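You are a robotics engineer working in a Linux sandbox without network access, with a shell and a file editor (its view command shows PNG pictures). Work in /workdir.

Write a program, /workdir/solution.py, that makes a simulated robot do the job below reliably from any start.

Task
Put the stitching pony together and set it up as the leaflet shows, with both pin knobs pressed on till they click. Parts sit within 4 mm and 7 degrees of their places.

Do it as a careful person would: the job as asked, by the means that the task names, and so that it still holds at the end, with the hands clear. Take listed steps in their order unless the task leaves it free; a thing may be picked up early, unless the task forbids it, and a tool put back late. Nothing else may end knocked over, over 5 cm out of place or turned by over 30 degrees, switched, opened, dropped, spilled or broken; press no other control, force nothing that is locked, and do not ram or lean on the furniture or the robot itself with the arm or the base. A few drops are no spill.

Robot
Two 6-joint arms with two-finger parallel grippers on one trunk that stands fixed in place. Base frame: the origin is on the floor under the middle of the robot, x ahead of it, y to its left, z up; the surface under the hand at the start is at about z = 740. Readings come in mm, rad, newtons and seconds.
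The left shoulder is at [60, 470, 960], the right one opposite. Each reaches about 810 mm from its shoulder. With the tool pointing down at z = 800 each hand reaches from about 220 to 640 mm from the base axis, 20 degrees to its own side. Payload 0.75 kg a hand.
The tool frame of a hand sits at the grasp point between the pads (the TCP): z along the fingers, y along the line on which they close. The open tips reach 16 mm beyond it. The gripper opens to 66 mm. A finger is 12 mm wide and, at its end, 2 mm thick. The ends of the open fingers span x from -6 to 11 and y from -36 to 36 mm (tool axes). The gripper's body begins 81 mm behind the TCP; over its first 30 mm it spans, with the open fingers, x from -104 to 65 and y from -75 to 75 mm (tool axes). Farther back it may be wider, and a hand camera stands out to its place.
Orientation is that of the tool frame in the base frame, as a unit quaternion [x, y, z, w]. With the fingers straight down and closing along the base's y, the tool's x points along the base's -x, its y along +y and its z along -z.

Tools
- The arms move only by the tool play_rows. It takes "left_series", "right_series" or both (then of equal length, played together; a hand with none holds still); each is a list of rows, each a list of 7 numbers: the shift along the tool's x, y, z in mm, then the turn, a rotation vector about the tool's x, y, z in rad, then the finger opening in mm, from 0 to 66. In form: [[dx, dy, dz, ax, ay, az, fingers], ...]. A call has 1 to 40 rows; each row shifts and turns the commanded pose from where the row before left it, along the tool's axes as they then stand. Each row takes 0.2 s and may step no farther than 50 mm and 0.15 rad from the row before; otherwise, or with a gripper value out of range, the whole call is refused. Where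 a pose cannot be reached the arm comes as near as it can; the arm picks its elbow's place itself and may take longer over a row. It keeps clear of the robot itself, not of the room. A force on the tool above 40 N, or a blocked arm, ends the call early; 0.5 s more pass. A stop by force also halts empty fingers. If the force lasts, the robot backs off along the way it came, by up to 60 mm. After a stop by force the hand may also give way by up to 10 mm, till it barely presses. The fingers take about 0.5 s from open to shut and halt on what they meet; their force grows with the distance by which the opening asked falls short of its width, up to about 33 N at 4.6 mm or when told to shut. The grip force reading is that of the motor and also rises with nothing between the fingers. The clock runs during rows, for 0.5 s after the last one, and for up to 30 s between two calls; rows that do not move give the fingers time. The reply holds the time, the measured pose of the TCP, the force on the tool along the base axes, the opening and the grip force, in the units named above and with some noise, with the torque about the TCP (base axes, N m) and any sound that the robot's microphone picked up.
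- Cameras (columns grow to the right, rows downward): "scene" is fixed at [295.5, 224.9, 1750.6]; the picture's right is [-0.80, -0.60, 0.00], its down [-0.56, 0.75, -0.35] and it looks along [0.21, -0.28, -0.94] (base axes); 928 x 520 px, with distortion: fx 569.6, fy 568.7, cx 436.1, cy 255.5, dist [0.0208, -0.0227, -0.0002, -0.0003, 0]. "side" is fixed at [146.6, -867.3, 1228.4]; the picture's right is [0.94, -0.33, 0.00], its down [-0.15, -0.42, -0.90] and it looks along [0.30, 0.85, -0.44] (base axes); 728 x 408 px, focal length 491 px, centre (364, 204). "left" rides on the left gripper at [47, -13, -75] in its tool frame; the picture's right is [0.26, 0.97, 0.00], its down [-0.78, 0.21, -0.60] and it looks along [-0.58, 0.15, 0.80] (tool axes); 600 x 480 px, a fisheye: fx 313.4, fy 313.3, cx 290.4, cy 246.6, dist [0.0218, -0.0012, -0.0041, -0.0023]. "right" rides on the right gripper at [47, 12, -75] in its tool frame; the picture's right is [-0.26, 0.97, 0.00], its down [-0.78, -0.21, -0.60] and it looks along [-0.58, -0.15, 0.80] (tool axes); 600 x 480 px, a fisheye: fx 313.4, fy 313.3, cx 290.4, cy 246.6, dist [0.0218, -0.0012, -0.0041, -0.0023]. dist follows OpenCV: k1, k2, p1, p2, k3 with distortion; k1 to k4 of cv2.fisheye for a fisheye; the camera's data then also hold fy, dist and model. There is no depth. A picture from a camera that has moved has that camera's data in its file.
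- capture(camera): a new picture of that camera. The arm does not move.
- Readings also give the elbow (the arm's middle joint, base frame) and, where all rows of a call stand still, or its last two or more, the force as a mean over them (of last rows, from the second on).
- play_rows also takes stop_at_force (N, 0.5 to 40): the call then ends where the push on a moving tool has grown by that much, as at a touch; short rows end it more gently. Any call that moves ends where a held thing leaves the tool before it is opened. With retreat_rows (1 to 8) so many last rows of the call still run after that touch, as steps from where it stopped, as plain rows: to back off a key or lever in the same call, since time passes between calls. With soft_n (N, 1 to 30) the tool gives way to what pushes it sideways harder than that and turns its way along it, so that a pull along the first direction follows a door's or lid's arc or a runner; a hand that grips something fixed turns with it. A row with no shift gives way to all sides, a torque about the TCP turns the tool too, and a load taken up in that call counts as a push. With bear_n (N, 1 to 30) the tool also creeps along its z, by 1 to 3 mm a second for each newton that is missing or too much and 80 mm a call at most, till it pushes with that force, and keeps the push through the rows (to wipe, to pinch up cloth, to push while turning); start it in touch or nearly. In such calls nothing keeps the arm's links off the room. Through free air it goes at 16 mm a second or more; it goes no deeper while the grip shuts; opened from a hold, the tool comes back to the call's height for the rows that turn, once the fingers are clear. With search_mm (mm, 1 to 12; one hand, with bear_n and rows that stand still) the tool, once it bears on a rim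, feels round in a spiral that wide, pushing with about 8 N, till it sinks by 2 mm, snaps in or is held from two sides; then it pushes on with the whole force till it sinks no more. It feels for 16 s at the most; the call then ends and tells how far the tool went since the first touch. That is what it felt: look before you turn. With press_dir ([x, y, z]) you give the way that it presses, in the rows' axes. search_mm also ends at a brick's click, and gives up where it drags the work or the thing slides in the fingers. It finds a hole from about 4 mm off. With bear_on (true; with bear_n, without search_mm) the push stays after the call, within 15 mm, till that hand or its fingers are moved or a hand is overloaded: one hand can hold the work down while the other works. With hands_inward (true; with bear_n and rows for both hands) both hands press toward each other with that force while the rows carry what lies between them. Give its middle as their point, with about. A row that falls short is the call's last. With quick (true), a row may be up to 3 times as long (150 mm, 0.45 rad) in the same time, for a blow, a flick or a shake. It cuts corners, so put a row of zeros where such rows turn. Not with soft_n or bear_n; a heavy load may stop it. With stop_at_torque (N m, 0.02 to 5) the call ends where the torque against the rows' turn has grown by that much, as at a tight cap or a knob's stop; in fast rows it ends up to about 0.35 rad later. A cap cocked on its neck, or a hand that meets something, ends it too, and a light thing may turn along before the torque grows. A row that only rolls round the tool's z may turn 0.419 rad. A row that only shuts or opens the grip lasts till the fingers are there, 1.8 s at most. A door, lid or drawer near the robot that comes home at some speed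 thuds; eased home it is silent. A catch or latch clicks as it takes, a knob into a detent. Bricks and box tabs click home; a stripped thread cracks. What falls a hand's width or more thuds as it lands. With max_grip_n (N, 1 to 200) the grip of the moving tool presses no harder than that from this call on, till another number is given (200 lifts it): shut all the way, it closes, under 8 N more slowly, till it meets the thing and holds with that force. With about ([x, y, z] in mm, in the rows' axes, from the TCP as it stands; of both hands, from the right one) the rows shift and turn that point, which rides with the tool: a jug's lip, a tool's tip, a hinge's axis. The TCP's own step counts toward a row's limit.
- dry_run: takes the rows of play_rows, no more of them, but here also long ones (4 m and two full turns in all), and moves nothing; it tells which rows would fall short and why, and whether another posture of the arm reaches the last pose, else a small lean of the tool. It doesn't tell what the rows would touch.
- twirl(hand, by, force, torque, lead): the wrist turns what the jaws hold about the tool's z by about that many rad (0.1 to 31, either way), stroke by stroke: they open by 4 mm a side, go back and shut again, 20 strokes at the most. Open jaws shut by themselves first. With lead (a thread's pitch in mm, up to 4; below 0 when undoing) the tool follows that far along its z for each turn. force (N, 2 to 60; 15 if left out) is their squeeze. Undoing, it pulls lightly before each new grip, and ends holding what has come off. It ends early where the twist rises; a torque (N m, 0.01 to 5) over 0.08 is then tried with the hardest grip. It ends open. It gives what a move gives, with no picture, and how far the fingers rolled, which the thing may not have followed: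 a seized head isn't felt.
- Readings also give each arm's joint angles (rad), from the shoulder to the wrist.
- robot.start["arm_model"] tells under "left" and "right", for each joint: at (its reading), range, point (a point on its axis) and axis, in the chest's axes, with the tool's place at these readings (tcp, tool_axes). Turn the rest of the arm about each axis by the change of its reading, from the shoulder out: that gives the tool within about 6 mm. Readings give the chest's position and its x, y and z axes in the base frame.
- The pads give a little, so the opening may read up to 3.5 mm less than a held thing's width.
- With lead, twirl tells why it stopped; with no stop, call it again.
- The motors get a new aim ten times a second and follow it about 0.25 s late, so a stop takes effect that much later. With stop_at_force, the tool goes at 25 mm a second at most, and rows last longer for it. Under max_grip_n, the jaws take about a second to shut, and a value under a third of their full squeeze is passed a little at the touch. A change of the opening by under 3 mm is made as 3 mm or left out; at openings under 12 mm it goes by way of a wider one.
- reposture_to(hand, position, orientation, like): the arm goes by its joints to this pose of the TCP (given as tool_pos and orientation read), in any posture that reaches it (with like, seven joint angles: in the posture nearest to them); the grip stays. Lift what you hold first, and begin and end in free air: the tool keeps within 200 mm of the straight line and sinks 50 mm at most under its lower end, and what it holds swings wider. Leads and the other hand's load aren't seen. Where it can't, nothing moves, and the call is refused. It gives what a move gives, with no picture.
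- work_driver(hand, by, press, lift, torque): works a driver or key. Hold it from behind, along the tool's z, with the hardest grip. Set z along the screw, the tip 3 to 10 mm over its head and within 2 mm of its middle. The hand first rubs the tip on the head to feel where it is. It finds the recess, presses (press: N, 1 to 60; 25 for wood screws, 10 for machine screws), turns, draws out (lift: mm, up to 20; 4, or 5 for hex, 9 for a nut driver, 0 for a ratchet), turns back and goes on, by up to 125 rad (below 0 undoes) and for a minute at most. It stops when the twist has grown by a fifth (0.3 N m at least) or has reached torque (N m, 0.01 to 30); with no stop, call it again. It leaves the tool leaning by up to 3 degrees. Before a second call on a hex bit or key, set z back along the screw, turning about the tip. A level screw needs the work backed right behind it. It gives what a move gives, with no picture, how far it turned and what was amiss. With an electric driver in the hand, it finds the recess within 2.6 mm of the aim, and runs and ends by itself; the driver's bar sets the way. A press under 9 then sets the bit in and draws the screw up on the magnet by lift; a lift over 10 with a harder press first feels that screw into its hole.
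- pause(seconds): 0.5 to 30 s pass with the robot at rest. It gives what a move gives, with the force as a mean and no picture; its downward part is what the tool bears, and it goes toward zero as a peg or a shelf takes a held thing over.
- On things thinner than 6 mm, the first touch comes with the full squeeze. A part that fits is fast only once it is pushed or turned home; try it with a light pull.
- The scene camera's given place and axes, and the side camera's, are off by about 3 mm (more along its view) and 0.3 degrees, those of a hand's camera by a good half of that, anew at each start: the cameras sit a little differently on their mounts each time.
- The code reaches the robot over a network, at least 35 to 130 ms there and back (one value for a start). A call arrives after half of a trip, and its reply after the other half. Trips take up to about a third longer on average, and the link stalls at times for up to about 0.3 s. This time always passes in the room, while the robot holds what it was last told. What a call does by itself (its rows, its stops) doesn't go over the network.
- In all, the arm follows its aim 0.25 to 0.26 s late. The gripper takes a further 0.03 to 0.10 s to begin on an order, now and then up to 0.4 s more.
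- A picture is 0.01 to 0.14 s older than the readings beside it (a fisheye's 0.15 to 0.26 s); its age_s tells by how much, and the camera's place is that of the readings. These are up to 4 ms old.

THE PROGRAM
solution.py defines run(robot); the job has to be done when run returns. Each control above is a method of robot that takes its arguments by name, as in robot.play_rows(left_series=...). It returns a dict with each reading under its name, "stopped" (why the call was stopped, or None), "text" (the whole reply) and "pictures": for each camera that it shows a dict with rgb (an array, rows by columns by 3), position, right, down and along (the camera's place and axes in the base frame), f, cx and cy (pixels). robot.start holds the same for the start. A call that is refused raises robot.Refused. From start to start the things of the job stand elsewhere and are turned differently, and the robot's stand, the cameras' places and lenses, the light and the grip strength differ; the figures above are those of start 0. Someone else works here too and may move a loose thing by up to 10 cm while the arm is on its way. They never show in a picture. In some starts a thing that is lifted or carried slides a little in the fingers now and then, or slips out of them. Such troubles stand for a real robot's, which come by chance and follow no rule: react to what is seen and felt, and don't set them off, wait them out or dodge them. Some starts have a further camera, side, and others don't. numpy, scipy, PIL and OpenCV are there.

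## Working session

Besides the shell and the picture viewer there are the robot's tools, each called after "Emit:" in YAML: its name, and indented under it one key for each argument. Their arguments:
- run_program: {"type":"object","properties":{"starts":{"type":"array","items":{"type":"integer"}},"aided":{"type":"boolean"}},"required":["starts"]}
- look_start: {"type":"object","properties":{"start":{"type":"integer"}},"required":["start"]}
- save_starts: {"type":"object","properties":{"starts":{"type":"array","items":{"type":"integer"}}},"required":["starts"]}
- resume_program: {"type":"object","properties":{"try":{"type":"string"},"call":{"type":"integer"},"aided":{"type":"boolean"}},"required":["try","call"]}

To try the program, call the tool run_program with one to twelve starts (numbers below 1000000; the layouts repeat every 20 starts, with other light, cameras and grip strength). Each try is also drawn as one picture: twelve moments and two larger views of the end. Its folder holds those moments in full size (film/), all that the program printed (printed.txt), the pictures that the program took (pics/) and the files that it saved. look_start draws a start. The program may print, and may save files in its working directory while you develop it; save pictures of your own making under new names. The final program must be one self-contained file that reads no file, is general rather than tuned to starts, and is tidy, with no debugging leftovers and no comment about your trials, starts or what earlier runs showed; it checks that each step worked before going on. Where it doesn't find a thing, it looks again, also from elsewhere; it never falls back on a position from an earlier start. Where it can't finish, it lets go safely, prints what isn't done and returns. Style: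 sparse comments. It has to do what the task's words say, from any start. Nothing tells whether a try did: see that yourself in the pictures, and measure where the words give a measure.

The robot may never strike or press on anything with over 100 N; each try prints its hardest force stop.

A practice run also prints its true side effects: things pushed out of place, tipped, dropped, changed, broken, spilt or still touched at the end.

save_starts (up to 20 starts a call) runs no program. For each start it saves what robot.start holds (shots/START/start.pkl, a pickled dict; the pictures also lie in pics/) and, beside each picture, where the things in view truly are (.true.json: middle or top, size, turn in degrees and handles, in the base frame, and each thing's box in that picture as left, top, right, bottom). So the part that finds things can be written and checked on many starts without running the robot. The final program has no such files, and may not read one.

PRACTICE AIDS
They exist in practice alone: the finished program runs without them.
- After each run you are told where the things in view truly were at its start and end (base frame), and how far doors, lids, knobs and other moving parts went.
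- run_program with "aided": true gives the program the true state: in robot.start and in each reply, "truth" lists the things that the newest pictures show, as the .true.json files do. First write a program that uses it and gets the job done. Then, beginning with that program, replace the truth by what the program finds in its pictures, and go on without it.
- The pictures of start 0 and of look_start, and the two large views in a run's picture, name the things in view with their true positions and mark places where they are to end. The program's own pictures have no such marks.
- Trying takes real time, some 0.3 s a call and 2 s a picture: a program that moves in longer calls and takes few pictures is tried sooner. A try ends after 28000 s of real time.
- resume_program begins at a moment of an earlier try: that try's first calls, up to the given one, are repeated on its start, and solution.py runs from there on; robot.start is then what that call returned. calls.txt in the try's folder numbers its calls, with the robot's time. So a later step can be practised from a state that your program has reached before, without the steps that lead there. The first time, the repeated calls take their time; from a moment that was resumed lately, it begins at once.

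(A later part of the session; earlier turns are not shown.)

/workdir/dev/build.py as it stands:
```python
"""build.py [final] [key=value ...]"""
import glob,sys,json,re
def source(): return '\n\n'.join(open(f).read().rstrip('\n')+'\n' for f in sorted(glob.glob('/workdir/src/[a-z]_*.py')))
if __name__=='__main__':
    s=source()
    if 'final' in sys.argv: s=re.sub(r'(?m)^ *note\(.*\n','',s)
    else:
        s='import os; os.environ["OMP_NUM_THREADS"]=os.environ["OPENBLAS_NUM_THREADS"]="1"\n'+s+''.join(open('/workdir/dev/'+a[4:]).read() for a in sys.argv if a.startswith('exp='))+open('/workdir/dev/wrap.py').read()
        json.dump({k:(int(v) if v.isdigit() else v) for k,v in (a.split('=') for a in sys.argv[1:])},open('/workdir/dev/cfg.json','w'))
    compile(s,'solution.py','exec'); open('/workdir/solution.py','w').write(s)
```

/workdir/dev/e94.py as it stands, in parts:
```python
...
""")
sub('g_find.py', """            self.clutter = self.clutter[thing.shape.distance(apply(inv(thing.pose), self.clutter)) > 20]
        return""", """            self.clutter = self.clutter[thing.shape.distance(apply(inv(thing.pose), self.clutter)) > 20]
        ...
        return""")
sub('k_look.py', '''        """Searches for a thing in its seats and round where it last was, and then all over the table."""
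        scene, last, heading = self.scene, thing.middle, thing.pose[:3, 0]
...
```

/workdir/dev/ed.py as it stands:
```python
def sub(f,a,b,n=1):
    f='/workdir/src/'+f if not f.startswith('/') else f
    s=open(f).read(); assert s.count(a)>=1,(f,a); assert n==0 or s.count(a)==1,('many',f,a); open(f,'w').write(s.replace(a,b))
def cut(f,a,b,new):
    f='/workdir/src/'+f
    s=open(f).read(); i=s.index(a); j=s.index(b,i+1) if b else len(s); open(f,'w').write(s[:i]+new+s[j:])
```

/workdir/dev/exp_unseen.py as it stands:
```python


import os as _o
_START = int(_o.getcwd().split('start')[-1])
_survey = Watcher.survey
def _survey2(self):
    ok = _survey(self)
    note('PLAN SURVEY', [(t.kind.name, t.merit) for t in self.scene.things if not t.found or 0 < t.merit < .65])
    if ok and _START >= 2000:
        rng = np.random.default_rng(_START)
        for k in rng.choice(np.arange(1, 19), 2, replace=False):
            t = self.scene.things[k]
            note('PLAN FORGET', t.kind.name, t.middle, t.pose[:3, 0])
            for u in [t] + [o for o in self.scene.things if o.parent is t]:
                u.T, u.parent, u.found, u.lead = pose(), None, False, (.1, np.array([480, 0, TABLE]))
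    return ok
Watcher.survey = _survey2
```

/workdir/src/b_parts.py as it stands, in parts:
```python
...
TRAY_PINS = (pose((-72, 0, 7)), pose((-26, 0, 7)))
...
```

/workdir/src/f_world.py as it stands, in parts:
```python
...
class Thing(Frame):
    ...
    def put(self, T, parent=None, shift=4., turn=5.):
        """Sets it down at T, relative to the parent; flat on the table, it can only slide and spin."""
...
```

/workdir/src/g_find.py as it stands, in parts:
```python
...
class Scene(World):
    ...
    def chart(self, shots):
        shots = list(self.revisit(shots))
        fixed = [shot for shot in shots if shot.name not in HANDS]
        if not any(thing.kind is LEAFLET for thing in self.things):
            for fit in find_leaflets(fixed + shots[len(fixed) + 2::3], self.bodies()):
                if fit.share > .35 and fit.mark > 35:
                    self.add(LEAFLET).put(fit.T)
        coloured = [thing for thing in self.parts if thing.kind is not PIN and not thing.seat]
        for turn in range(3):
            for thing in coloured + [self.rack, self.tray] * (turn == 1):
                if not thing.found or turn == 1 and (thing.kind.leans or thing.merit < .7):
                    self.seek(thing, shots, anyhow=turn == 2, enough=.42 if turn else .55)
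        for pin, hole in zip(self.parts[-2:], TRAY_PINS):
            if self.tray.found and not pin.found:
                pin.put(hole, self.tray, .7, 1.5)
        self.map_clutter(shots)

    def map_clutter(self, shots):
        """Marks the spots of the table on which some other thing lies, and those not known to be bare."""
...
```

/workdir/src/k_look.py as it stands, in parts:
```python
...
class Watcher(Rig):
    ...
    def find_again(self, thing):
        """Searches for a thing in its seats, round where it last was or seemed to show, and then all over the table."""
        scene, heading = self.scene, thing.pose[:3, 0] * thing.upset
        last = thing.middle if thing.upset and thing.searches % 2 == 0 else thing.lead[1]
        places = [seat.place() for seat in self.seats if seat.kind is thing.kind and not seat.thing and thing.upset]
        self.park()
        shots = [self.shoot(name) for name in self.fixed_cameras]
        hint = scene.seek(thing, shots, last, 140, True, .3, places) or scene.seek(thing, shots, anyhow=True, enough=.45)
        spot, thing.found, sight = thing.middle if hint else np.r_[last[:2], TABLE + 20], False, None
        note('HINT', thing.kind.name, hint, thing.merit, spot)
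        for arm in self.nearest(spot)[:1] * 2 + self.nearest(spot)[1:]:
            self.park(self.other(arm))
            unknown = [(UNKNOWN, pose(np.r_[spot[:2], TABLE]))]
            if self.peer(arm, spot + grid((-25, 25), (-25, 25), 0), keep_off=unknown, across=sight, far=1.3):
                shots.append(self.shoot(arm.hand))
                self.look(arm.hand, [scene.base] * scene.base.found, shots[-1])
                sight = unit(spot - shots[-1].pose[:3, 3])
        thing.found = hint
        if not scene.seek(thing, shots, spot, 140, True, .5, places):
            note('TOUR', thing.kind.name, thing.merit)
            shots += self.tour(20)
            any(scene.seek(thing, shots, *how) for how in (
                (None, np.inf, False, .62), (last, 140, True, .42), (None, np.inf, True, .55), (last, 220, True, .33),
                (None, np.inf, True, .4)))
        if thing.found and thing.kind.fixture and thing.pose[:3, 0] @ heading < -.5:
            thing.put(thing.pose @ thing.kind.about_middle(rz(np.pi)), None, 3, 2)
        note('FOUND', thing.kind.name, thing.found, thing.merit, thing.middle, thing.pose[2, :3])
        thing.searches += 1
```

```bash
cd /workdir; sed -n 120,200p src/f_world.py
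```

```text
        self.nudged, self.lead = 0, (.1, np.array([480, 0, TABLE]))

    @property
    def middle(self):
        return apply(self.pose, self.shape.middle)

    def put(self, T, parent=None, shift=4., turn=5.):
        """Sets it down at T, relative to the parent; flat on the table, it can only slide and spin."""
        self.T, self.parent, self.found = T, parent, True
        rest = resting(self.kind, T) if parent is None else None
        if rest is None:
            self.forget(spread_of(T, shift, turn, self.shape.middle))
        else:
            self.T = rest
            self.forget(spread_of(rest, (shift, shift, .3), (.2, .2, turn), self.shape.middle))

    def unseat(self):
        if self.seat:
            self.seat.thing, self.seat.settled, self.seat.clicked, self.seat = None, None, self.kind is not KNOB, None
        self.attach(None)

    def lose(self):
        if not (self.seat and self.seat.locked):
            self.unseat()
            self.found, self.upset, self.searches, self.shunned, self.lead = False, True, 0, [], (.1, self.middle)

    def mishaps(self):
        """Ever wider doubts, for what may have befallen it since it was last seen."""
        T, middle = self.T, self.shape.middle
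        if any(self.parent is limb.tool for limb in self.world.limbs.values()):
            return [spread_of(T, (d, .1, d), (.2 + d / 5, 3 * d, .2 + d / 5), apply(inv(T), PAD)) for d in (.4, 3, 8)]
        if self.seat:
            sizes = (.2,) if self.seat.locked else (.2, 4, 14)
            return [spread_of(T, d / 6 + d * np.abs(self.seat.out), d / 3, middle) for d in sizes]
        free = float(resting(self.kind, self.pose) is None)
        return [spread_of(T, np.array([1, 1, free]) * d, np.array([free, free, 1]) * d * 60 / self.shape.radius, middle)
                for d in (0, 3, 10)]


def resting(kind, T, height=3., tilt=3.5):
    """The pose flat on the table that is next to T, if there is one."""
    middle = kind.shape.middle
    ups = np.array([S[:3, :3] @ U[2, :3] for U in kind.rests for S in kind.alike])
    up = ups[(ups @ T[2, :3]).argmax()]
    if kind.turned and abs(up[2]) < .99:
        up = np.r_[unit(T[2, :2]) * norm(up[:2]), up[2]]
    R = turn_onto(T[:3, :3] @ up, EZ) @ T[:3, :3]
    flat = pose(apply(T, middle) - R @ middle, R)
    lift = TABLE - apply(flat, kind.shape.hull)[:, 2].min() + (kind.shape.lo[2] if up[2] > .99 else 0)
    return shifted(flat, EZ * lift) if abs(lift) < height and up @ T[2, :3] > np.cos(tilt * DEG) else None


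class Shot(View):
    """A picture together with the state of the robot when it was taken."""

    def __init__(self, world, name, picture):
        super().__init__(name, picture, world.greys.get(name))
        world.greys.setdefault(name, self.grey)
        if name not in world.cameras:
            world.cameras[name] = Frame(world, self.nominal, None, (3.5, 3.5, 6), .4)
        self.camera, self.world = world.cameras[name], world
        self.readings = {hand: (limb.joints.q, limb.width) for hand, limb in world.limbs.items()}
        self.refresh()

    def refresh(self):
        self.pose = self.camera.pose
        self.blockers = [solid for hand, limb in self.world.limbs.items() for solid in limb.solids(hand == self.name)]

    def backdrop(self):
        """Which pixels look past the table."""
        width, height = self.lens.size
        rays = self.lens.rays(grid(np.arange(1.5, height, 4), np.arange(1.5, width, 4), 0)[:, 1::-1]) @ self.pose[:3, :3].T
        spots = self.pose[:3, 3] + rays * (self.pose[2, 3] - TABLE) / np.maximum(-rays[:, 2:], 1e-3)
        off = np.uint8(self.world.inset(spots) < 0).reshape(len(np.arange(1.5, height, 4)), -1)
        return cv2.resize(off, (width, height), interpolation=cv2.INTER_NEAREST) > 0

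    def bare(self, spots):
        """The chance that the bare table shows at these points; nan where they are out of view."""
        P = apply(inv(self.pose), spots)
        uv = self.lens.project(P)
        return np.where(self.lens.sees(uv) & (P[..., 2] > 10), self.chance(BENCH, uv) + self.chance(CREAM, uv), np.nan)
```

```bash
cd /workdir/dev; cp -r ../src /tmp/src_bak16; cat > e95.py <<'EOF'
from ed import *
sub('g_find.py', """        for pin, hole in zip(self.parts[-2:], TRAY_PINS):
            if self.tray.found and not pin.found:
                pin.put(hole, self.tray, .7, 1.5)
        self.map_clutter(shots)
""", '''        self.stock_tray()
        self.map_clutter(shots)

    def stock_tray(self):
        """Takes pins that were never seen to stand in their tray; they are looked at before they are picked up."""
        for pin, hole in zip(self.parts[-2:], TRAY_PINS):
            if self.tray.found and not pin.found and not pin.upset:
                pin.put(hole, self.tray, .7, 1.5)
''')
sub('k_look.py', """        thing.searches += 1
""", """        thing.searches += 1
        scene.stock_tray()
""")
EOF
PYTHONPATH=. python3 e95.py; grep -n "def fetch" -A60 ../src/l_handle.py | head -120; python3 build.py calls=80 exp=exp_unseen.py; cat cfg.json
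```

```text
16:    def fetch(self, thing, hop):
17-        """Picks a thing up, unless a close look shows that it needs another plan."""
18-        arm, planned = self.arms[hop.hand], thing.T
19-        grasp = inv(thing.pose) @ hop.start.T @ hop.grasp
20-
21-        def tool(back):
22-            return thing.pose @ grasp @ pose(-EZ * back)
23-        if not self.confirm(thing, arm, near=arm.posture(tool(BACK_OFF))) or has_moved(thing, planned, 3, 4):
24-            return
25-        self.spread(arm, hop.opening)
26-        thing.shunned.append(grasp)
27-        self.reach(arm, tool(BACK_OFF))
28-        shot = self.shoot(arm.hand)
29-        self.scene.try_reversed(shot, thing)
30-        if thing not in self.look(arm.hand, [self.scene.base, thing], shot) and self.scene.presence(shot, thing) < .4:
31-            thing.lose()
32-        if not thing.found or has_moved(thing, planned, 6, 8):
33-            del thing.shunned[-1:]
34-            return
35-        arm.glide(tool(22))
36-        self.look(arm.hand, [thing])
37-        arm.settle(tool(20), within=1.5, axis=arm.tool[:3, 2], tries=4)
38-        arm.glide(tool(0))
39-        arm.settle(tool(0), within=1.2, tries=3)
40-        self.look(arm.hand, [thing])
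41-        self.take_hold(arm, thing, hop)
42-        self.look(arm.hand, [thing])
43-        if thing is self.scene.base:
44-            self.drag(arm, hop.end.T @ inv(hop.start.T) @ arm.tool)
45-        elif not self.draw(arm, hop.start.way) and hop.start.seat:
46-            return self.lodge(arm, hop.start, [arm.hand])
47-        self.look(arm.hand, [thing])
48-        note('  lifted', arm.limb.width, between(grasp, inv(thing.T)) * np.repeat([1, 1 / DEG], 3))
49-
50-    def take_hold(self, arm, thing, hop):
51-        """Shuts the fingers on a thing, which lines up between them."""
52-        arm.grip(0.)
53-        note('  gripped', arm.limb.width, hop.width)
54-        if abs(arm.limb.width + 1 - hop.width) > 4.5:
55-            raise Trouble('missed the %s' % thing.kind.name)
56-        arm.held, arm.hold, arm.goal, thing.searches, thing.doubted = thing, arm.limb.width, hop.end, 0, False
57-        self.clicked = False
58-        middle, axis = apply(hop.grasp, PAD), hop.grasp[:3, 1]
59-        across = arm.tool[:3, 1] @ thing.pose[:3, :3]
60-        spin_to = np.arctan2(across[1], across[0]) - np.arctan2(axis[1], axis[0]) if thing.kind.turned else 0
61-        thing.attach(arm.limb.tool, pose(R=rz(spin_to)))
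62-        thing.loosen(spread_of(thing.T, (.8, 3, .8), (4, 2, 4), middle))
63-        R = turn_onto(thing.T[:3, :3] @ axis, EY) @ thing.T[:3, :3]
64-        X = pose(apply(thing.T, middle) * [1, 0, 1] - R @ middle, R)
65-        self.scene.correct(thing, arm.limb.tool, X, np.linalg.inv(spread_of(X, (1e3, .3, 1e3), (1, 1e3, 1), middle)))
66-
67-    def drag(self, arm, goal):
68-        """Slides the held thing over the table, taking some of its weight, and aims beyond by what friction keeps back."""
69-        aim = shifted(goal, 7 * EZ)
70-        for _ in range(3):
71-            arm.glide(aim, 6, still=1)
72-            miss = arm.miss(goal, TIP) * [1, 1, 0]
73-            note('  DRAGGED', arm.miss(goal, TIP), arm.force)
74-            if norm(miss) < 4:
75-                break
76-            aim = shifted(aim, -unit(miss) * min(.7 * norm(miss), 12))
{"calls": 80, "exp": "exp_unseen.py"}
```

Emit:
run_program:
  starts: [2023]

```text
start 2023: the program ran to its end; ended at 241 s after 117 calls; force stops 0; side effects: none; picture: runs/063_start2023/film.png
truly, at the start (base frame, mm): stitching pony base middle [494.0, -2.0, 761.0], turned -91.0 degrees; spacer block middle [335.0, -43.0, 781.0], turned 111.0 degrees; pony jaw middle [286.0, 252.0, 754.0], turned 57.0 degrees; leather jaw cover middle [341.0, -306.0, 751.0], turned -76.0 degrees; pony jaw middle [519.0, 336.0, 754.0], turned -4.0 degrees; leather jaw cover middle [648.0, -322.0, 751.0], turned 136.0 degrees; draw bar middle [308.0, -166.0, 747.0], turned -90.0 degrees; leather washer middle [401.0, 60.0, 757.0], turned 155.0 degrees; wedge middle [614.0, -73.0, 768.0], turned 65.0 degrees; reel pin middle [314.0, 169.0, 785.0], turned -87.0 degrees; thread reel middle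 [527.0, -284.0, 764.0], turned -12.0 degrees; reel pin middle [316.0, 123.0, 785.0], turned -87.0 degrees; thread reel middle [579.0, -219.0, 764.0], turned 62.0 degrees; needle case middle [408.0, -55.0, 771.0], turned 162.0 degrees; beeswax block middle [595.0, -152.0, 752.0], turned 1.0 degrees; pin knob middle [362.0, -252.0, 749.0], turned 179.0 degrees
truly, at the end (base frame, mm): stitching pony base middle [494.0, -2.0, 761.0], turned -91.0 degrees; spacer block middle [494.0, -2.0, 811.0], turned -91.0 degrees; pony jaw middle [286.0, 252.0, 754.0], turned 57.0 degrees; leather jaw cover middle [341.0, -306.0, 751.0], turned -76.0 degrees; pony jaw middle [519.0, 336.0, 754.0], turned -4.0 degrees; leather jaw cover middle [648.0, -322.0, 751.0], turned 136.0 degrees; draw bar middle [308.0, -166.0, 747.0], turned -90.0 degrees; leather washer middle [401.0, 60.0, 757.0], turned 155.0 degrees; wedge middle [614.0, -73.0, 768.0], turned 65.0 degrees; reel pin middle [314.0, 169.0, 785.0], turned -87.0 degrees; thread reel middle [527.0, -284.0, 764.0], turned -12.0 degrees; reel pin middle [316.0, 123.0, 785.0], turned -87.0 degrees; thread reel middle [579.0, -219.0, 764.0], turned 62.0 degrees; needle case middle [408.0, -55.0, 771.0], turned 162.0 degrees; beeswax block middle [595.0, -152.0, 752.0], turned 1.0 degrees; pin knob middle [362.0, -252.0, 749.0], turned 179.0 degrees
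```

```bash
cd /workdir; grep -n -E "TROUBLE|SEATED|MEND|MISSING|FOUND|HINT|PLAN|STAGE|PRINT|CRASH|TOUR|FORGET" runs/063_start2023/log.txt | head -30; cd dev; python3 build.py final; cp ../solution.py final_064.py.txt; rm -rf /tmp/src_bak17; cp -r ../src /tmp/src_bak17; grep -n -E "note\(|open\(|pickle|import os" ../solution.py; wc ../solution.py; python3 -m pyflakes ../solution.py 2>/dev/null | head
```

```text
33:34/14 PLAN SURVEY ()
34:34/14 PLAN FORGET pin tray [316.0 98.0 752.1] [0.1 -1.0 -0.0]
35:34/14 PLAN FORGET blue reel [577.7 -218.1 764.5] [0.9 -0.4 0.0]
37:38/18 HINT pin tray True 0.87 [315.9 97.9 752.0]
49:46/21 FOUND pin tray True 0.83 [316.2 97.8 752.0] [-0.0 -0.0 1.0]
52:50/23 HINT blue reel True 0.83 [577.6 -217.4 764.5]
64:58/26 FOUND blue reel True 0.80 [577.5 -217.9 764.5] [0.0 -0.0 1.0]
66:58/26 PLAN spacer (right) 4.04 grasp [10.9 0.0 49.6] [-0.4 0.0 -0.9] 43.80 0
131:111/42   SEATED spacer True [0.4 0.5 0.6] [-0.5 -0.5 0.4 -0.6 0.0 0.2]
137:117/42 PRINT Not done: jaw, jaw, cover, cover, draw bar, washer, wedge, reel pin, reel pin, blue reel, gold reel, knob, knob, needle case, beeswax
  3085  19639 157353 ../solution.py
```

Emit:
run_program:
  starts: [228,229,230,231,232,233,234,235]

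```text
start 228: the program ran to its end; ended at 1804 s after 1412 calls; force stops 0; side effects: none; picture: runs/064_start228/film.png
truly, at the start (base frame, mm): stitching pony base middle [485.0, 5.0, 761.0], turned -90.0 degrees; spacer block middle [317.0, 230.0, 781.0], turned -42.0 degrees; pony jaw middle [609.0, 139.0, 758.0], turned 92.0 degrees; leather jaw cover middle [392.0, 14.0, 751.0], turned -1.0 degrees; pony jaw middle [510.0, 330.0, 758.0], turned -90.0 degrees; leather jaw cover middle [681.0, -269.0, 751.0], turned -110.0 degrees; draw bar middle [297.0, -153.0, 747.0], turned -112.0 degrees; leather washer middle [387.0, -60.0, 757.0], turned 21.0 degrees; wedge middle [634.0, -93.0, 768.0], turned -40.0 degrees; reel pin middle [303.0, 133.0, 785.0], turned -87.0 degrees; thread reel middle [526.0, -251.0, 764.0], turned -174.0 degrees; reel pin middle [306.0, 87.0, 785.0], turned -87.0 degrees; thread reel middle [403.0, -283.0, 764.0], turned -154.0 degrees; needle case middle [584.0, -8.0, 771.0], turned 163.0 degrees; beeswax block middle [529.0, -327.0, 752.0], turned -172.0 degrees; pin knob middle [607.0, -165.0, 749.0], turned 135.0 degrees
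truly, at the end (base frame, mm): stitching pony base middle [485.0, 5.0, 761.0], turned -90.0 degrees; spacer block middle [485.0, 5.0, 811.0], turned 90.0 degrees; pony jaw middle [485.0, -13.0, 838.0], turned -90.0 degrees; leather jaw cover middle [485.0, 15.0, 913.0], turned -90.0 degrees; pony jaw middle [485.0, 23.0, 838.0], turned 90.0 degrees; leather jaw cover middle [485.0, -5.0, 913.0], turned -90.0 degrees; draw bar middle [485.0, 4.0, 817.0], turned -91.0 degrees; leather washer middle [486.0, 44.0, 817.0], turned -90.0 degrees; wedge middle [487.0, 59.0, 822.0], turned -90.0 degrees; reel pin middle [514.0, 133.0, 787.0], turned -146.0 degrees; thread reel middle [457.0, 132.0, 788.0], turned 163.0 degrees; reel pin middle [457.0, 133.0, 787.0], turned 101.0 degrees; thread reel middle [513.0, 133.0, 788.0], turned 68.0 degrees; needle case middle [513.0, -121.0, 780.0], turned -174.0 degrees; beeswax block middle [459.0, -121.0, 769.0], turned 90.0 degrees; pin knob middle [514.0, 133.0, 825.0], turned 15.0 degrees
truly, parts that move: green mailer left front ear turns from 90 (shut) to 0 (open) degrees: -0 at the start, -0 to -0 on the way, -0 at the end
The stitching pony is set up.

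start 229: the program ran to its end; ended at 1956 s after 1482 calls; force stops 0; side effects: none; picture: runs/064_start229/film.png
truly, at the start (base frame, mm): stitching pony base middle [506.0, 71.0, 761.0], turned -89.0 degrees; spacer block middle [349.0, 268.0, 781.0], turned 73.0 degrees; pony jaw middle [629.0, 118.0, 754.0], turned 89.0 degrees; leather jaw cover middle [703.0, -326.0, 751.0], turned 169.0 degrees; pony jaw middle [713.0, 348.0, 754.0], turned -145.0 degrees; leather jaw cover middle [625.0, -194.0, 751.0], turned 153.0 degrees; draw bar middle [357.0, -268.0, 747.0], turned 101.0 degrees; leather washer middle [546.0, -232.0, 757.0], turned -7.0 degrees; wedge middle [450.0, -178.0, 768.0], turned -176.0 degrees; reel pin middle [373.0, 146.0, 785.0], turned -87.0 degrees; thread reel middle [464.0, -233.0, 764.0], turned 81.0 degrees; reel pin middle [375.0, 100.0, 785.0], turned -87.0 degrees; thread reel middle [554.0, -150.0, 764.0], turned 78.0 degrees; needle case middle [311.0, 189.0, 771.0], turned 169.0 degrees; beeswax block middle [623.0, -89.0, 752.0], turned 47.0 degrees; pin knob middle [677.0, -170.0, 749.0], turned -49.0 degrees
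truly, at the end (base frame, mm): stitching pony base middle [506.0, 71.0, 761.0], turned -89.0 degrees; spacer block middle [507.0, 71.0, 811.0], turned -89.0 degrees; pony jaw middle [506.0, 89.0, 838.0], turned 91.0 degrees; leather jaw cover middle [507.0, 61.0, 913.0], turned -89.0 degrees; pony jaw middle [507.0, 53.0, 838.0], turned -89.0 degrees; leather jaw cover middle [506.0, 80.0, 913.0], turned 91.0 degrees; draw bar middle [507.0, 70.0, 817.0], turned -90.0 degrees; leather washer middle [507.0, 109.0, 817.0], turned 91.0 degrees; wedge middle [506.0, 124.0, 822.0], turned 91.0 degrees; thread reel middle [476.0, 198.0, 788.0], turned -160.0 degrees; thread reel middle [533.0, 200.0, 788.0], turned -65.0 degrees; needle case middle [535.0, -54.0, 780.0], turned -149.0 degrees; beeswax block middle [482.0, -55.0, 769.0], turned 91.0 degrees; pin knob middle [477.0, 198.0, 825.0], turned -150.0 degrees; pin knob middle [533.0, 200.0, 825.0], turned -48.0 degrees; green mailer left front ear middle [351.0, -489.0, 741.0], turned to -0.0 degrees (shut 90.0, open 0.0)
truly, parts that move: green mailer left front ear turns from 90 (shut) to 0 (open) degrees: -0 at the start, -0 to -0 on the way, -0 at the end
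The stitching pony is set up.

start 230: the program ran to its end; ended at 2017 s after 1406 calls; force stops 0; side effects: none; picture: runs/064_start230/film.png
truly, at the start (base frame, mm): stitching pony base middle [600.0, 55.0, 761.0], turned 84.0 degrees; spacer block middle [362.0, 341.0, 781.0], turned 69.0 degrees; pony jaw middle [765.0, 346.0, 754.0], turned 65.0 degrees; leather jaw cover middle [599.0, -157.0, 751.0], turned -3.0 degrees; pony jaw middle [543.0, 394.0, 749.0], turned -168.0 degrees; leather jaw cover middle [323.0, -174.0, 751.0], turned 170.0 degrees; draw bar middle [384.0, -183.0, 747.0], turned -88.0 degrees; leather washer middle [472.0, 180.0, 757.0], turned -1.0 degrees; wedge middle [467.0, -244.0, 768.0], turned -51.0 degrees; reel pin middle [372.0, 252.0, 785.0], turned -93.0 degrees; thread reel middle [637.0, -279.0, 764.0], turned -158.0 degrees; reel pin middle [370.0, 206.0, 785.0], turned -93.0 degrees; thread reel middle [456.0, -66.0, 764.0], turned -113.0 degrees; needle case middle [351.0, -59.0, 771.0], turned 120.0 degrees; beeswax block middle [394.0, 15.0, 752.0], turned -36.0 degrees; pin knob middle [500.0, -201.0, 749.0], turned -76.0 degrees
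truly, at the end (base frame, mm): stitching pony base middle [556.0, 83.0, 761.0], turned 82.0 degrees; spacer block middle [556.0, 83.0, 811.0], turned -98.0 degrees; pony jaw middle [554.0, 65.0, 838.0], turned -98.0 degrees; leather jaw cover middle [555.0, 74.0, 913.0], turned 82.0 degrees; pony jaw middle [558.0, 101.0, 838.0], turned 82.0 degrees; leather jaw cover middle [557.0, 93.0, 913.0], turned 82.0 degrees; draw bar middle [556.0, 84.0, 817.0], turned 82.0 degrees; leather washer middle [552.0, 45.0, 817.0], turned 82.0 degrees; wedge middle [549.0, 30.0, 822.0], turned -99.0 degrees; thread reel middle [565.0, -48.0, 788.0], turned 172.0 degrees; thread reel middle [510.0, -40.0, 788.0], turned -52.0 degrees; needle case middle [547.0, 212.0, 780.0], turned 100.0 degrees; beeswax block middle [600.0, 203.0, 769.0], turned -98.0 degrees; pin knob middle [510.0, -39.0, 825.0], turned -107.0 degrees; pin knob middle [565.0, -48.0, 825.0], turned -57.0 degrees; green mailer left front ear middle [351.0, -489.0, 741.0], turned to -0.0 degrees (shut 90.0, open 0.0)
truly, parts that move: green mailer front wall turns from 90 (shut) to 0 (open) degrees: 0 at the start, 0 to 0 on the way, 0 at the end; green mailer left front ear turns from 90 (shut) to 0 (open) degrees: -0 at the start, -0 to -0 on the way, -0 at the end
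The stitching pony is set up.

start 231: the program ran to its end; ended at 2003 s after 1524 calls; force stops 0; side effects: none; picture: runs/064_start231/film.png
truly, at the start (base frame, mm): stitching pony base middle [476.0, 23.0, 761.0], turned -85.0 degrees; spacer block middle [328.0, 271.0, 781.0], turned -88.0 degrees; pony jaw middle [581.0, 419.0, 753.0], turned -50.0 degrees; leather jaw cover middle [599.0, -56.0, 751.0], turned -100.0 degrees; pony jaw middle [360.0, 314.0, 749.0], turned 6.0 degrees; leather jaw cover middle [435.0, -197.0, 751.0], turned -35.0 degrees; draw bar middle [345.0, -210.0, 747.0], turned -105.0 degrees; leather washer middle [420.0, -262.0, 757.0], turned -93.0 degrees; wedge middle [279.0, 252.0, 768.0], turned 97.0 degrees; reel pin middle [335.0, 157.0, 785.0], turned -99.0 degrees; thread reel middle [702.0, -263.0, 764.0], turned 121.0 degrees; reel pin middle [327.0, 112.0, 785.0], turned -99.0 degrees; thread reel middle [575.0, -202.0, 764.0], turned -148.0 degrees; needle case middle [306.0, -64.0, 771.0], turned 89.0 degrees; beeswax block middle [601.0, 91.0, 752.0], turned -23.0 degrees; pin knob middle [475.0, -254.0, 749.0], turned -100.0 degrees
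truly, at the end (base frame, mm): stitching pony base middle [477.0, 23.0, 761.0], turned -85.0 degrees; spacer block middle [477.0, 23.0, 811.0], turned -85.0 degrees; pony jaw middle [475.0, 41.0, 838.0], turned 95.0 degrees; leather jaw cover middle [476.0, 32.0, 913.0], turned -85.0 degrees; pony jaw middle [478.0, 5.0, 838.0], turned -85.0 degrees; leather jaw cover middle [477.0, 13.0, 913.0], turned 95.0 degrees; draw bar middle [477.0, 21.0, 817.0], turned -87.0 degrees; leather washer middle [475.0, 61.0, 817.0], turned 95.0 degrees; wedge middle [474.0, 76.0, 822.0], turned -85.0 degrees; thread reel middle [439.0, 149.0, 788.0], turned 110.0 degrees; thread reel middle [495.0, 152.0, 788.0], turned -155.0 degrees; needle case middle [514.0, -100.0, 780.0], turned -113.0 degrees; beeswax block middle [461.0, -105.0, 769.0], turned 95.0 degrees; pin knob middle [438.0, 148.0, 825.0], turned -11.0 degrees; pin knob middle [494.0, 153.0, 825.0], turned -14.0 degrees; green mailer left front ear middle [301.0, -539.0, 741.0], turned to -0.0 degrees (shut 90.0, open 0.0)
truly, parts that move: green mailer left front ear turns from 90 (shut) to 0 (open) degrees: -0 at the start, -0 to -0 on the way, -0 at the end
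The stitching pony is set up.

start 232: the program ran to its end; ended at 1678 s after 1316 calls; force stops 0; side effects: none; picture: runs/064_start232/film.png
truly, at the start (base frame, mm): stitching pony base middle [469.0, -8.0, 761.0], turned -85.0 degrees; spacer block middle [260.0, 315.0, 755.0], turned 10.0 degrees; pony jaw middle [604.0, 255.0, 824.0], turned -27.0 degrees; leather jaw cover middle [674.0, -282.0, 751.0], turned 151.0 degrees; pony jaw middle [619.0, 114.0, 824.0], turned -2.0 degrees; leather jaw cover middle [575.0, 6.0, 751.0], turned -174.0 degrees; draw bar middle [289.0, -156.0, 747.0], turned -83.0 degrees; leather washer middle [381.0, -263.0, 757.0], turned -134.0 degrees; wedge middle [286.0, 39.0, 768.0], turned -70.0 degrees; reel pin middle [356.0, 155.0, 785.0], turned -92.0 degrees; thread reel middle [527.0, -403.0, 764.0], turned 27.0 degrees; reel pin middle [354.0, 109.0, 785.0], turned -92.0 degrees; thread reel middle [604.0, -112.0, 764.0], turned 177.0 degrees; needle case middle [429.0, -210.0, 771.0], turned 122.0 degrees; beeswax block middle [531.0, -211.0, 752.0], turned -7.0 degrees; pin knob middle [262.0, -36.0, 749.0], turned -109.0 degrees
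truly, at the end (base frame, mm): stitching pony base middle [471.0, -8.0, 761.0], turned -84.0 degrees; spacer block middle [471.0, -8.0, 811.0], turned -84.0 degrees; pony jaw middle [472.0, -26.0, 838.0], turned -84.0 degrees; leather jaw cover middle [470.0, 2.0, 913.0], turned 96.0 degrees; pony jaw middle [469.0, 10.0, 838.0], turned 96.0 degrees; leather jaw cover middle [472.0, -17.0, 913.0], turned 96.0 degrees; draw bar middle [471.0, -10.0, 817.0], turned -85.0 degrees; leather washer middle [468.0, 30.0, 817.0], turned 96.0 degrees; wedge middle [466.0, 45.0, 822.0], turned 95.0 degrees; thread reel middle [430.0, 117.0, 788.0], turned -40.0 degrees; thread reel middle [486.0, 121.0, 788.0], turned 3.0 degrees; needle case middle [510.0, -131.0, 780.0], turned 14.0 degrees; beeswax block middle [457.0, -136.0, 769.0], turned 96.0 degrees; pin knob middle [486.0, 122.0, 825.0], turned 66.0 degrees; pin knob middle [431.0, 117.0, 825.0], turned -69.0 degrees; green mailer left front ear middle [301.0, -539.0, 741.0], turned to -0.0 degrees (shut 90.0, open 0.0)
truly, parts that move: green mailer left front ear turns from 90 (shut) to 0 (open) degrees: -0 at the start, -0 to -0 on the way, -0 at the end
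The stitching pony is set up.

start 233: the program ran to its end; ended at 1694 s after 1303 calls; force stops 0; side effects: none; picture: runs/064_start233/film.png
truly, at the start (base frame, mm): stitching pony base middle [485.0, 205.0, 761.0], turned -90.0 degrees; spacer block middle [336.0, 433.0, 781.0], turned -141.0 degrees; pony jaw middle [354.0, 531.0, 754.0], turned 36.0 degrees; leather jaw cover middle [609.0, 98.0, 751.0], turned -86.0 degrees; pony jaw middle [680.0, 149.0, 800.0], turned 169.0 degrees; leather jaw cover middle [605.0, -128.0, 751.0], turned 39.0 degrees; draw bar middle [336.0, -31.0, 747.0], turned 44.0 degrees; leather washer middle [594.0, -42.0, 757.0], turned 121.0 degrees; wedge middle [386.0, 304.0, 768.0], turned -81.0 degrees; reel pin middle [308.0, 329.0, 785.0], turned -92.0 degrees; thread reel middle [482.0, -102.0, 764.0], turned -77.0 degrees; reel pin middle [307.0, 283.0, 785.0], turned -92.0 degrees; thread reel middle [592.0, 296.0, 764.0], turned 83.0 degrees; needle case middle [570.0, 151.0, 771.0], turned -10.0 degrees; beeswax block middle [481.0, -39.0, 752.0], turned -60.0 degrees; pin knob middle [550.0, -174.0, 749.0], turned 43.0 degrees
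truly, at the end (base frame, mm): stitching pony base middle [485.0, 205.0, 761.0], turned -90.0 degrees; spacer block middle [485.0, 205.0, 811.0], turned -90.0 degrees; pony jaw middle [485.0, 187.0, 838.0], turned -90.0 degrees; leather jaw cover middle [485.0, 195.0, 913.0], turned 90.0 degrees; pony jaw middle [485.0, 223.0, 838.0], turned 90.0 degrees; leather jaw cover middle [485.0, 215.0, 913.0], turned 90.0 degrees; draw bar middle [485.0, 204.0, 817.0], turned -91.0 degrees; leather washer middle [487.0, 243.0, 817.0], turned 90.0 degrees; wedge middle [486.0, 258.0, 822.0], turned -89.0 degrees; thread reel middle [457.0, 333.0, 788.0], turned 6.0 degrees; reel pin middle [457.0, 333.0, 787.0], turned 4.0 degrees; thread reel middle [513.0, 334.0, 788.0], turned 25.0 degrees; needle case middle [512.0, 79.0, 780.0], turned -47.0 degrees; beeswax block middle [459.0, 79.0, 769.0], turned -90.0 degrees; pin knob middle [457.0, 333.0, 825.0], turned -168.0 degrees; pin knob middle [513.0, 333.0, 825.0], turned -78.0 degrees
The stitching pony is set up.

start 234: the program ran to its end; ended at 2036 s after 1555 calls; force stops 0; side effects: none; picture: runs/064_start234/film.png
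truly, at the start (base frame, mm): stitching pony base middle [534.0, 66.0, 761.0], turned -91.0 degrees; spacer block middle [390.0, 369.0, 762.0], turned -96.0 degrees; pony jaw middle [447.0, 392.0, 774.0], turned 15.0 degrees; leather jaw cover middle [414.0, -138.0, 751.0], turned 32.0 degrees; pony jaw middle [343.0, 282.0, 754.0], turned 105.0 degrees; leather jaw cover middle [299.0, -151.0, 751.0], turned -154.0 degrees; draw bar middle [353.0, -151.0, 747.0], turned -92.0 degrees; leather washer middle [681.0, -142.0, 757.0], turned 106.0 degrees; wedge middle [500.0, -211.0, 768.0], turned 77.0 degrees; reel pin middle [388.0, 184.0, 785.0], turned -76.0 degrees; thread reel middle [622.0, -298.0, 764.0], turned -172.0 degrees; reel pin middle [399.0, 139.0, 785.0], turned -76.0 degrees; thread reel middle [559.0, -153.0, 764.0], turned -54.0 degrees; needle case middle [317.0, 70.0, 771.0], turned -4.0 degrees; beeswax block middle [424.0, -66.0, 752.0], turned -59.0 degrees; pin knob middle [632.0, 79.0, 749.0], turned -128.0 degrees
truly, at the end (base frame, mm): stitching pony base middle [537.0, 67.0, 761.0], turned -90.0 degrees; spacer block middle [537.0, 67.0, 811.0], turned -90.0 degrees; pony jaw middle [537.0, 85.0, 838.0], turned 90.0 degrees; leather jaw cover middle [536.0, 76.0, 913.0], turned 90.0 degrees; pony jaw middle [537.0, 49.0, 838.0], turned -90.0 degrees; leather jaw cover middle [537.0, 57.0, 913.0], turned -90.0 degrees; draw bar middle [537.0, 65.0, 817.0], turned -89.0 degrees; leather washer middle [536.0, 105.0, 817.0], turned 90.0 degrees; wedge middle [536.0, 120.0, 822.0], turned -90.0 degrees; thread reel middle [510.0, 196.0, 788.0], turned -56.0 degrees; thread reel middle [565.0, 194.0, 788.0], turned 12.0 degrees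; needle case middle [563.0, -60.0, 780.0], turned 28.0 degrees; beeswax block middle [510.0, -59.0, 769.0], turned -91.0 degrees; pin knob middle [510.0, 195.0, 825.0], turned 136.0 degrees; pin knob middle [566.0, 194.0, 825.0], turned -48.0 degrees; green mailer left front ear middle [351.0, -489.0, 741.0], turned to -0.0 degrees (shut 90.0, open 0.0)
truly, parts that move: green mailer left front ear turns from 90 (shut) to 0 (open) degrees: -0 at the start, -0 to -0 on the way, -0 at the end
The stitching pony is set up.

start 235: the program ran to its end; ended at 1589 s after 1167 calls; force stops 0; side effects: none; picture: runs/064_start235/film.png
truly, at the start (base frame, mm): stitching pony base middle [554.0, -9.0, 761.0], turned 88.0 degrees; spacer block middle [451.0, 86.0, 781.0], turned 168.0 degrees; pony jaw middle [427.0, 231.0, 767.0], turned 180.0 degrees; leather jaw cover middle [519.0, -229.0, 751.0], turned 66.0 degrees; pony jaw middle [468.0, 286.0, 754.0], turned -170.0 degrees; leather jaw cover middle [453.0, -40.0, 751.0], turned 175.0 degrees; draw bar middle [352.0, -312.0, 747.0], turned 70.0 degrees; leather washer middle [311.0, -89.0, 757.0], turned 9.0 degrees; wedge middle [436.0, -314.0, 768.0], turned -94.0 degrees; reel pin middle [368.0, 115.0, 785.0], turned -84.0 degrees; thread reel middle [377.0, -154.0, 764.0], turned -19.0 degrees; reel pin middle [373.0, 69.0, 785.0], turned -84.0 degrees; thread reel middle [751.0, -304.0, 764.0], turned 157.0 degrees; needle case middle [302.0, 182.0, 771.0], turned -159.0 degrees; beeswax block middle [509.0, -306.0, 752.0], turned -46.0 degrees; pin knob middle [647.0, -156.0, 749.0], turned -9.0 degrees
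truly, at the end (base frame, mm): stitching pony base middle [554.0, -10.0, 761.0], turned 88.0 degrees; spacer block middle [554.0, -10.0, 811.0], turned 88.0 degrees; pony jaw middle [555.0, 8.0, 838.0], turned 88.0 degrees; leather jaw cover middle [554.0, 0.0, 913.0], turned 88.0 degrees; pony jaw middle [554.0, -28.0, 838.0], turned -92.0 degrees; leather jaw cover middle [554.0, -19.0, 913.0], turned -92.0 degrees; draw bar middle [554.0, -8.0, 817.0], turned 89.0 degrees; leather washer middle [554.0, -48.0, 817.0], turned 88.0 degrees; wedge middle [553.0, -63.0, 822.0], turned 88.0 degrees; thread reel middle [577.0, -139.0, 788.0], turned -130.0 degrees; thread reel middle [522.0, -136.0, 788.0], turned -161.0 degrees; needle case middle [532.0, 117.0, 780.0], turned 135.0 degrees; beeswax block middle [585.0, 114.0, 769.0], turned 88.0 degrees; pin knob middle [522.0, -137.0, 825.0], turned 9.0 degrees; pin knob middle [578.0, -139.0, 825.0], turned -106.0 degrees; green mailer left front ear middle [351.0, -589.0, 741.0], turned to -0.0 degrees (shut 90.0, open 0.0)
truly, parts that move: green mailer left front ear turns from 90 (shut) to 0 (open) degrees: -0 at the start, -0 to -0 on the way, -0 at the end
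The stitching pony is set up.
```

View /workdir/runs/064_start230/film.png

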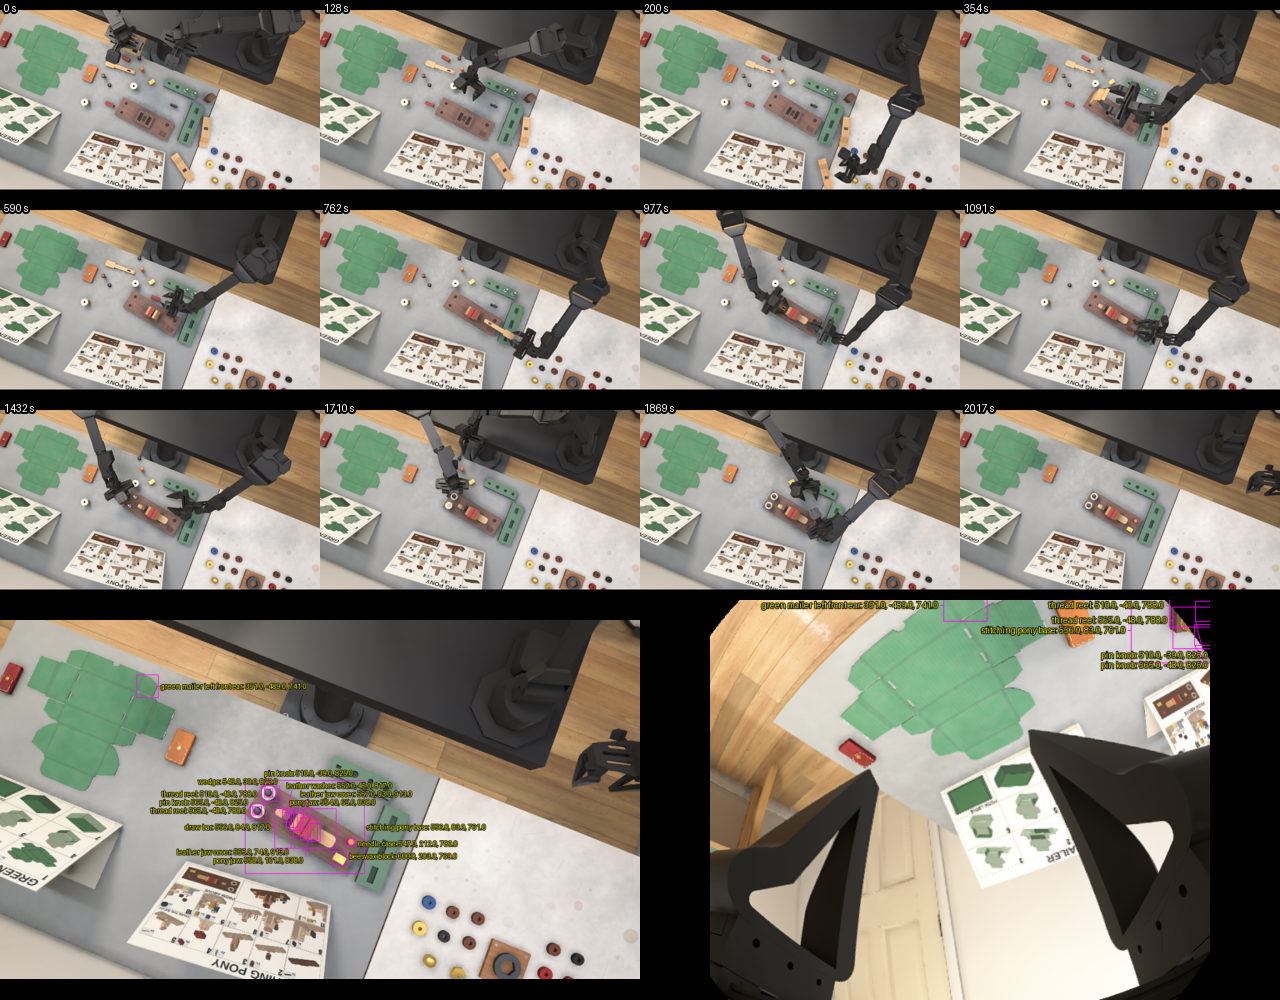

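```bash
cd /workdir; ls runs/064_start230; cat runs/064_start230/printed.txt | tail; for d in runs/064_start*; do echo $d $(grep -c -i "snap" $d/calls.txt) $(grep -c -i "thud" $d/calls.txt); done; head -5 runs/064_start230/calls.txt; df -h /workdir | tail -1
```

```text
calls.txt
film
film.png
pics
printed.txt
solution.py
The stitching pony is set up.
runs/064_start228 0 0
runs/064_start229 0 0
runs/064_start230 0 0
runs/064_start231 0 0
runs/064_start232 0 0
runs/064_start233 0 0
runs/064_start234 0 0
runs/064_start235 0 0
1 0.8 s reposture_to
2 1.7 s reposture_to
3 5.7 s play_rows
4 9.6 s play_rows
5 9.7 s capture
/dev/vda        252G   29G   53G  36% /
```

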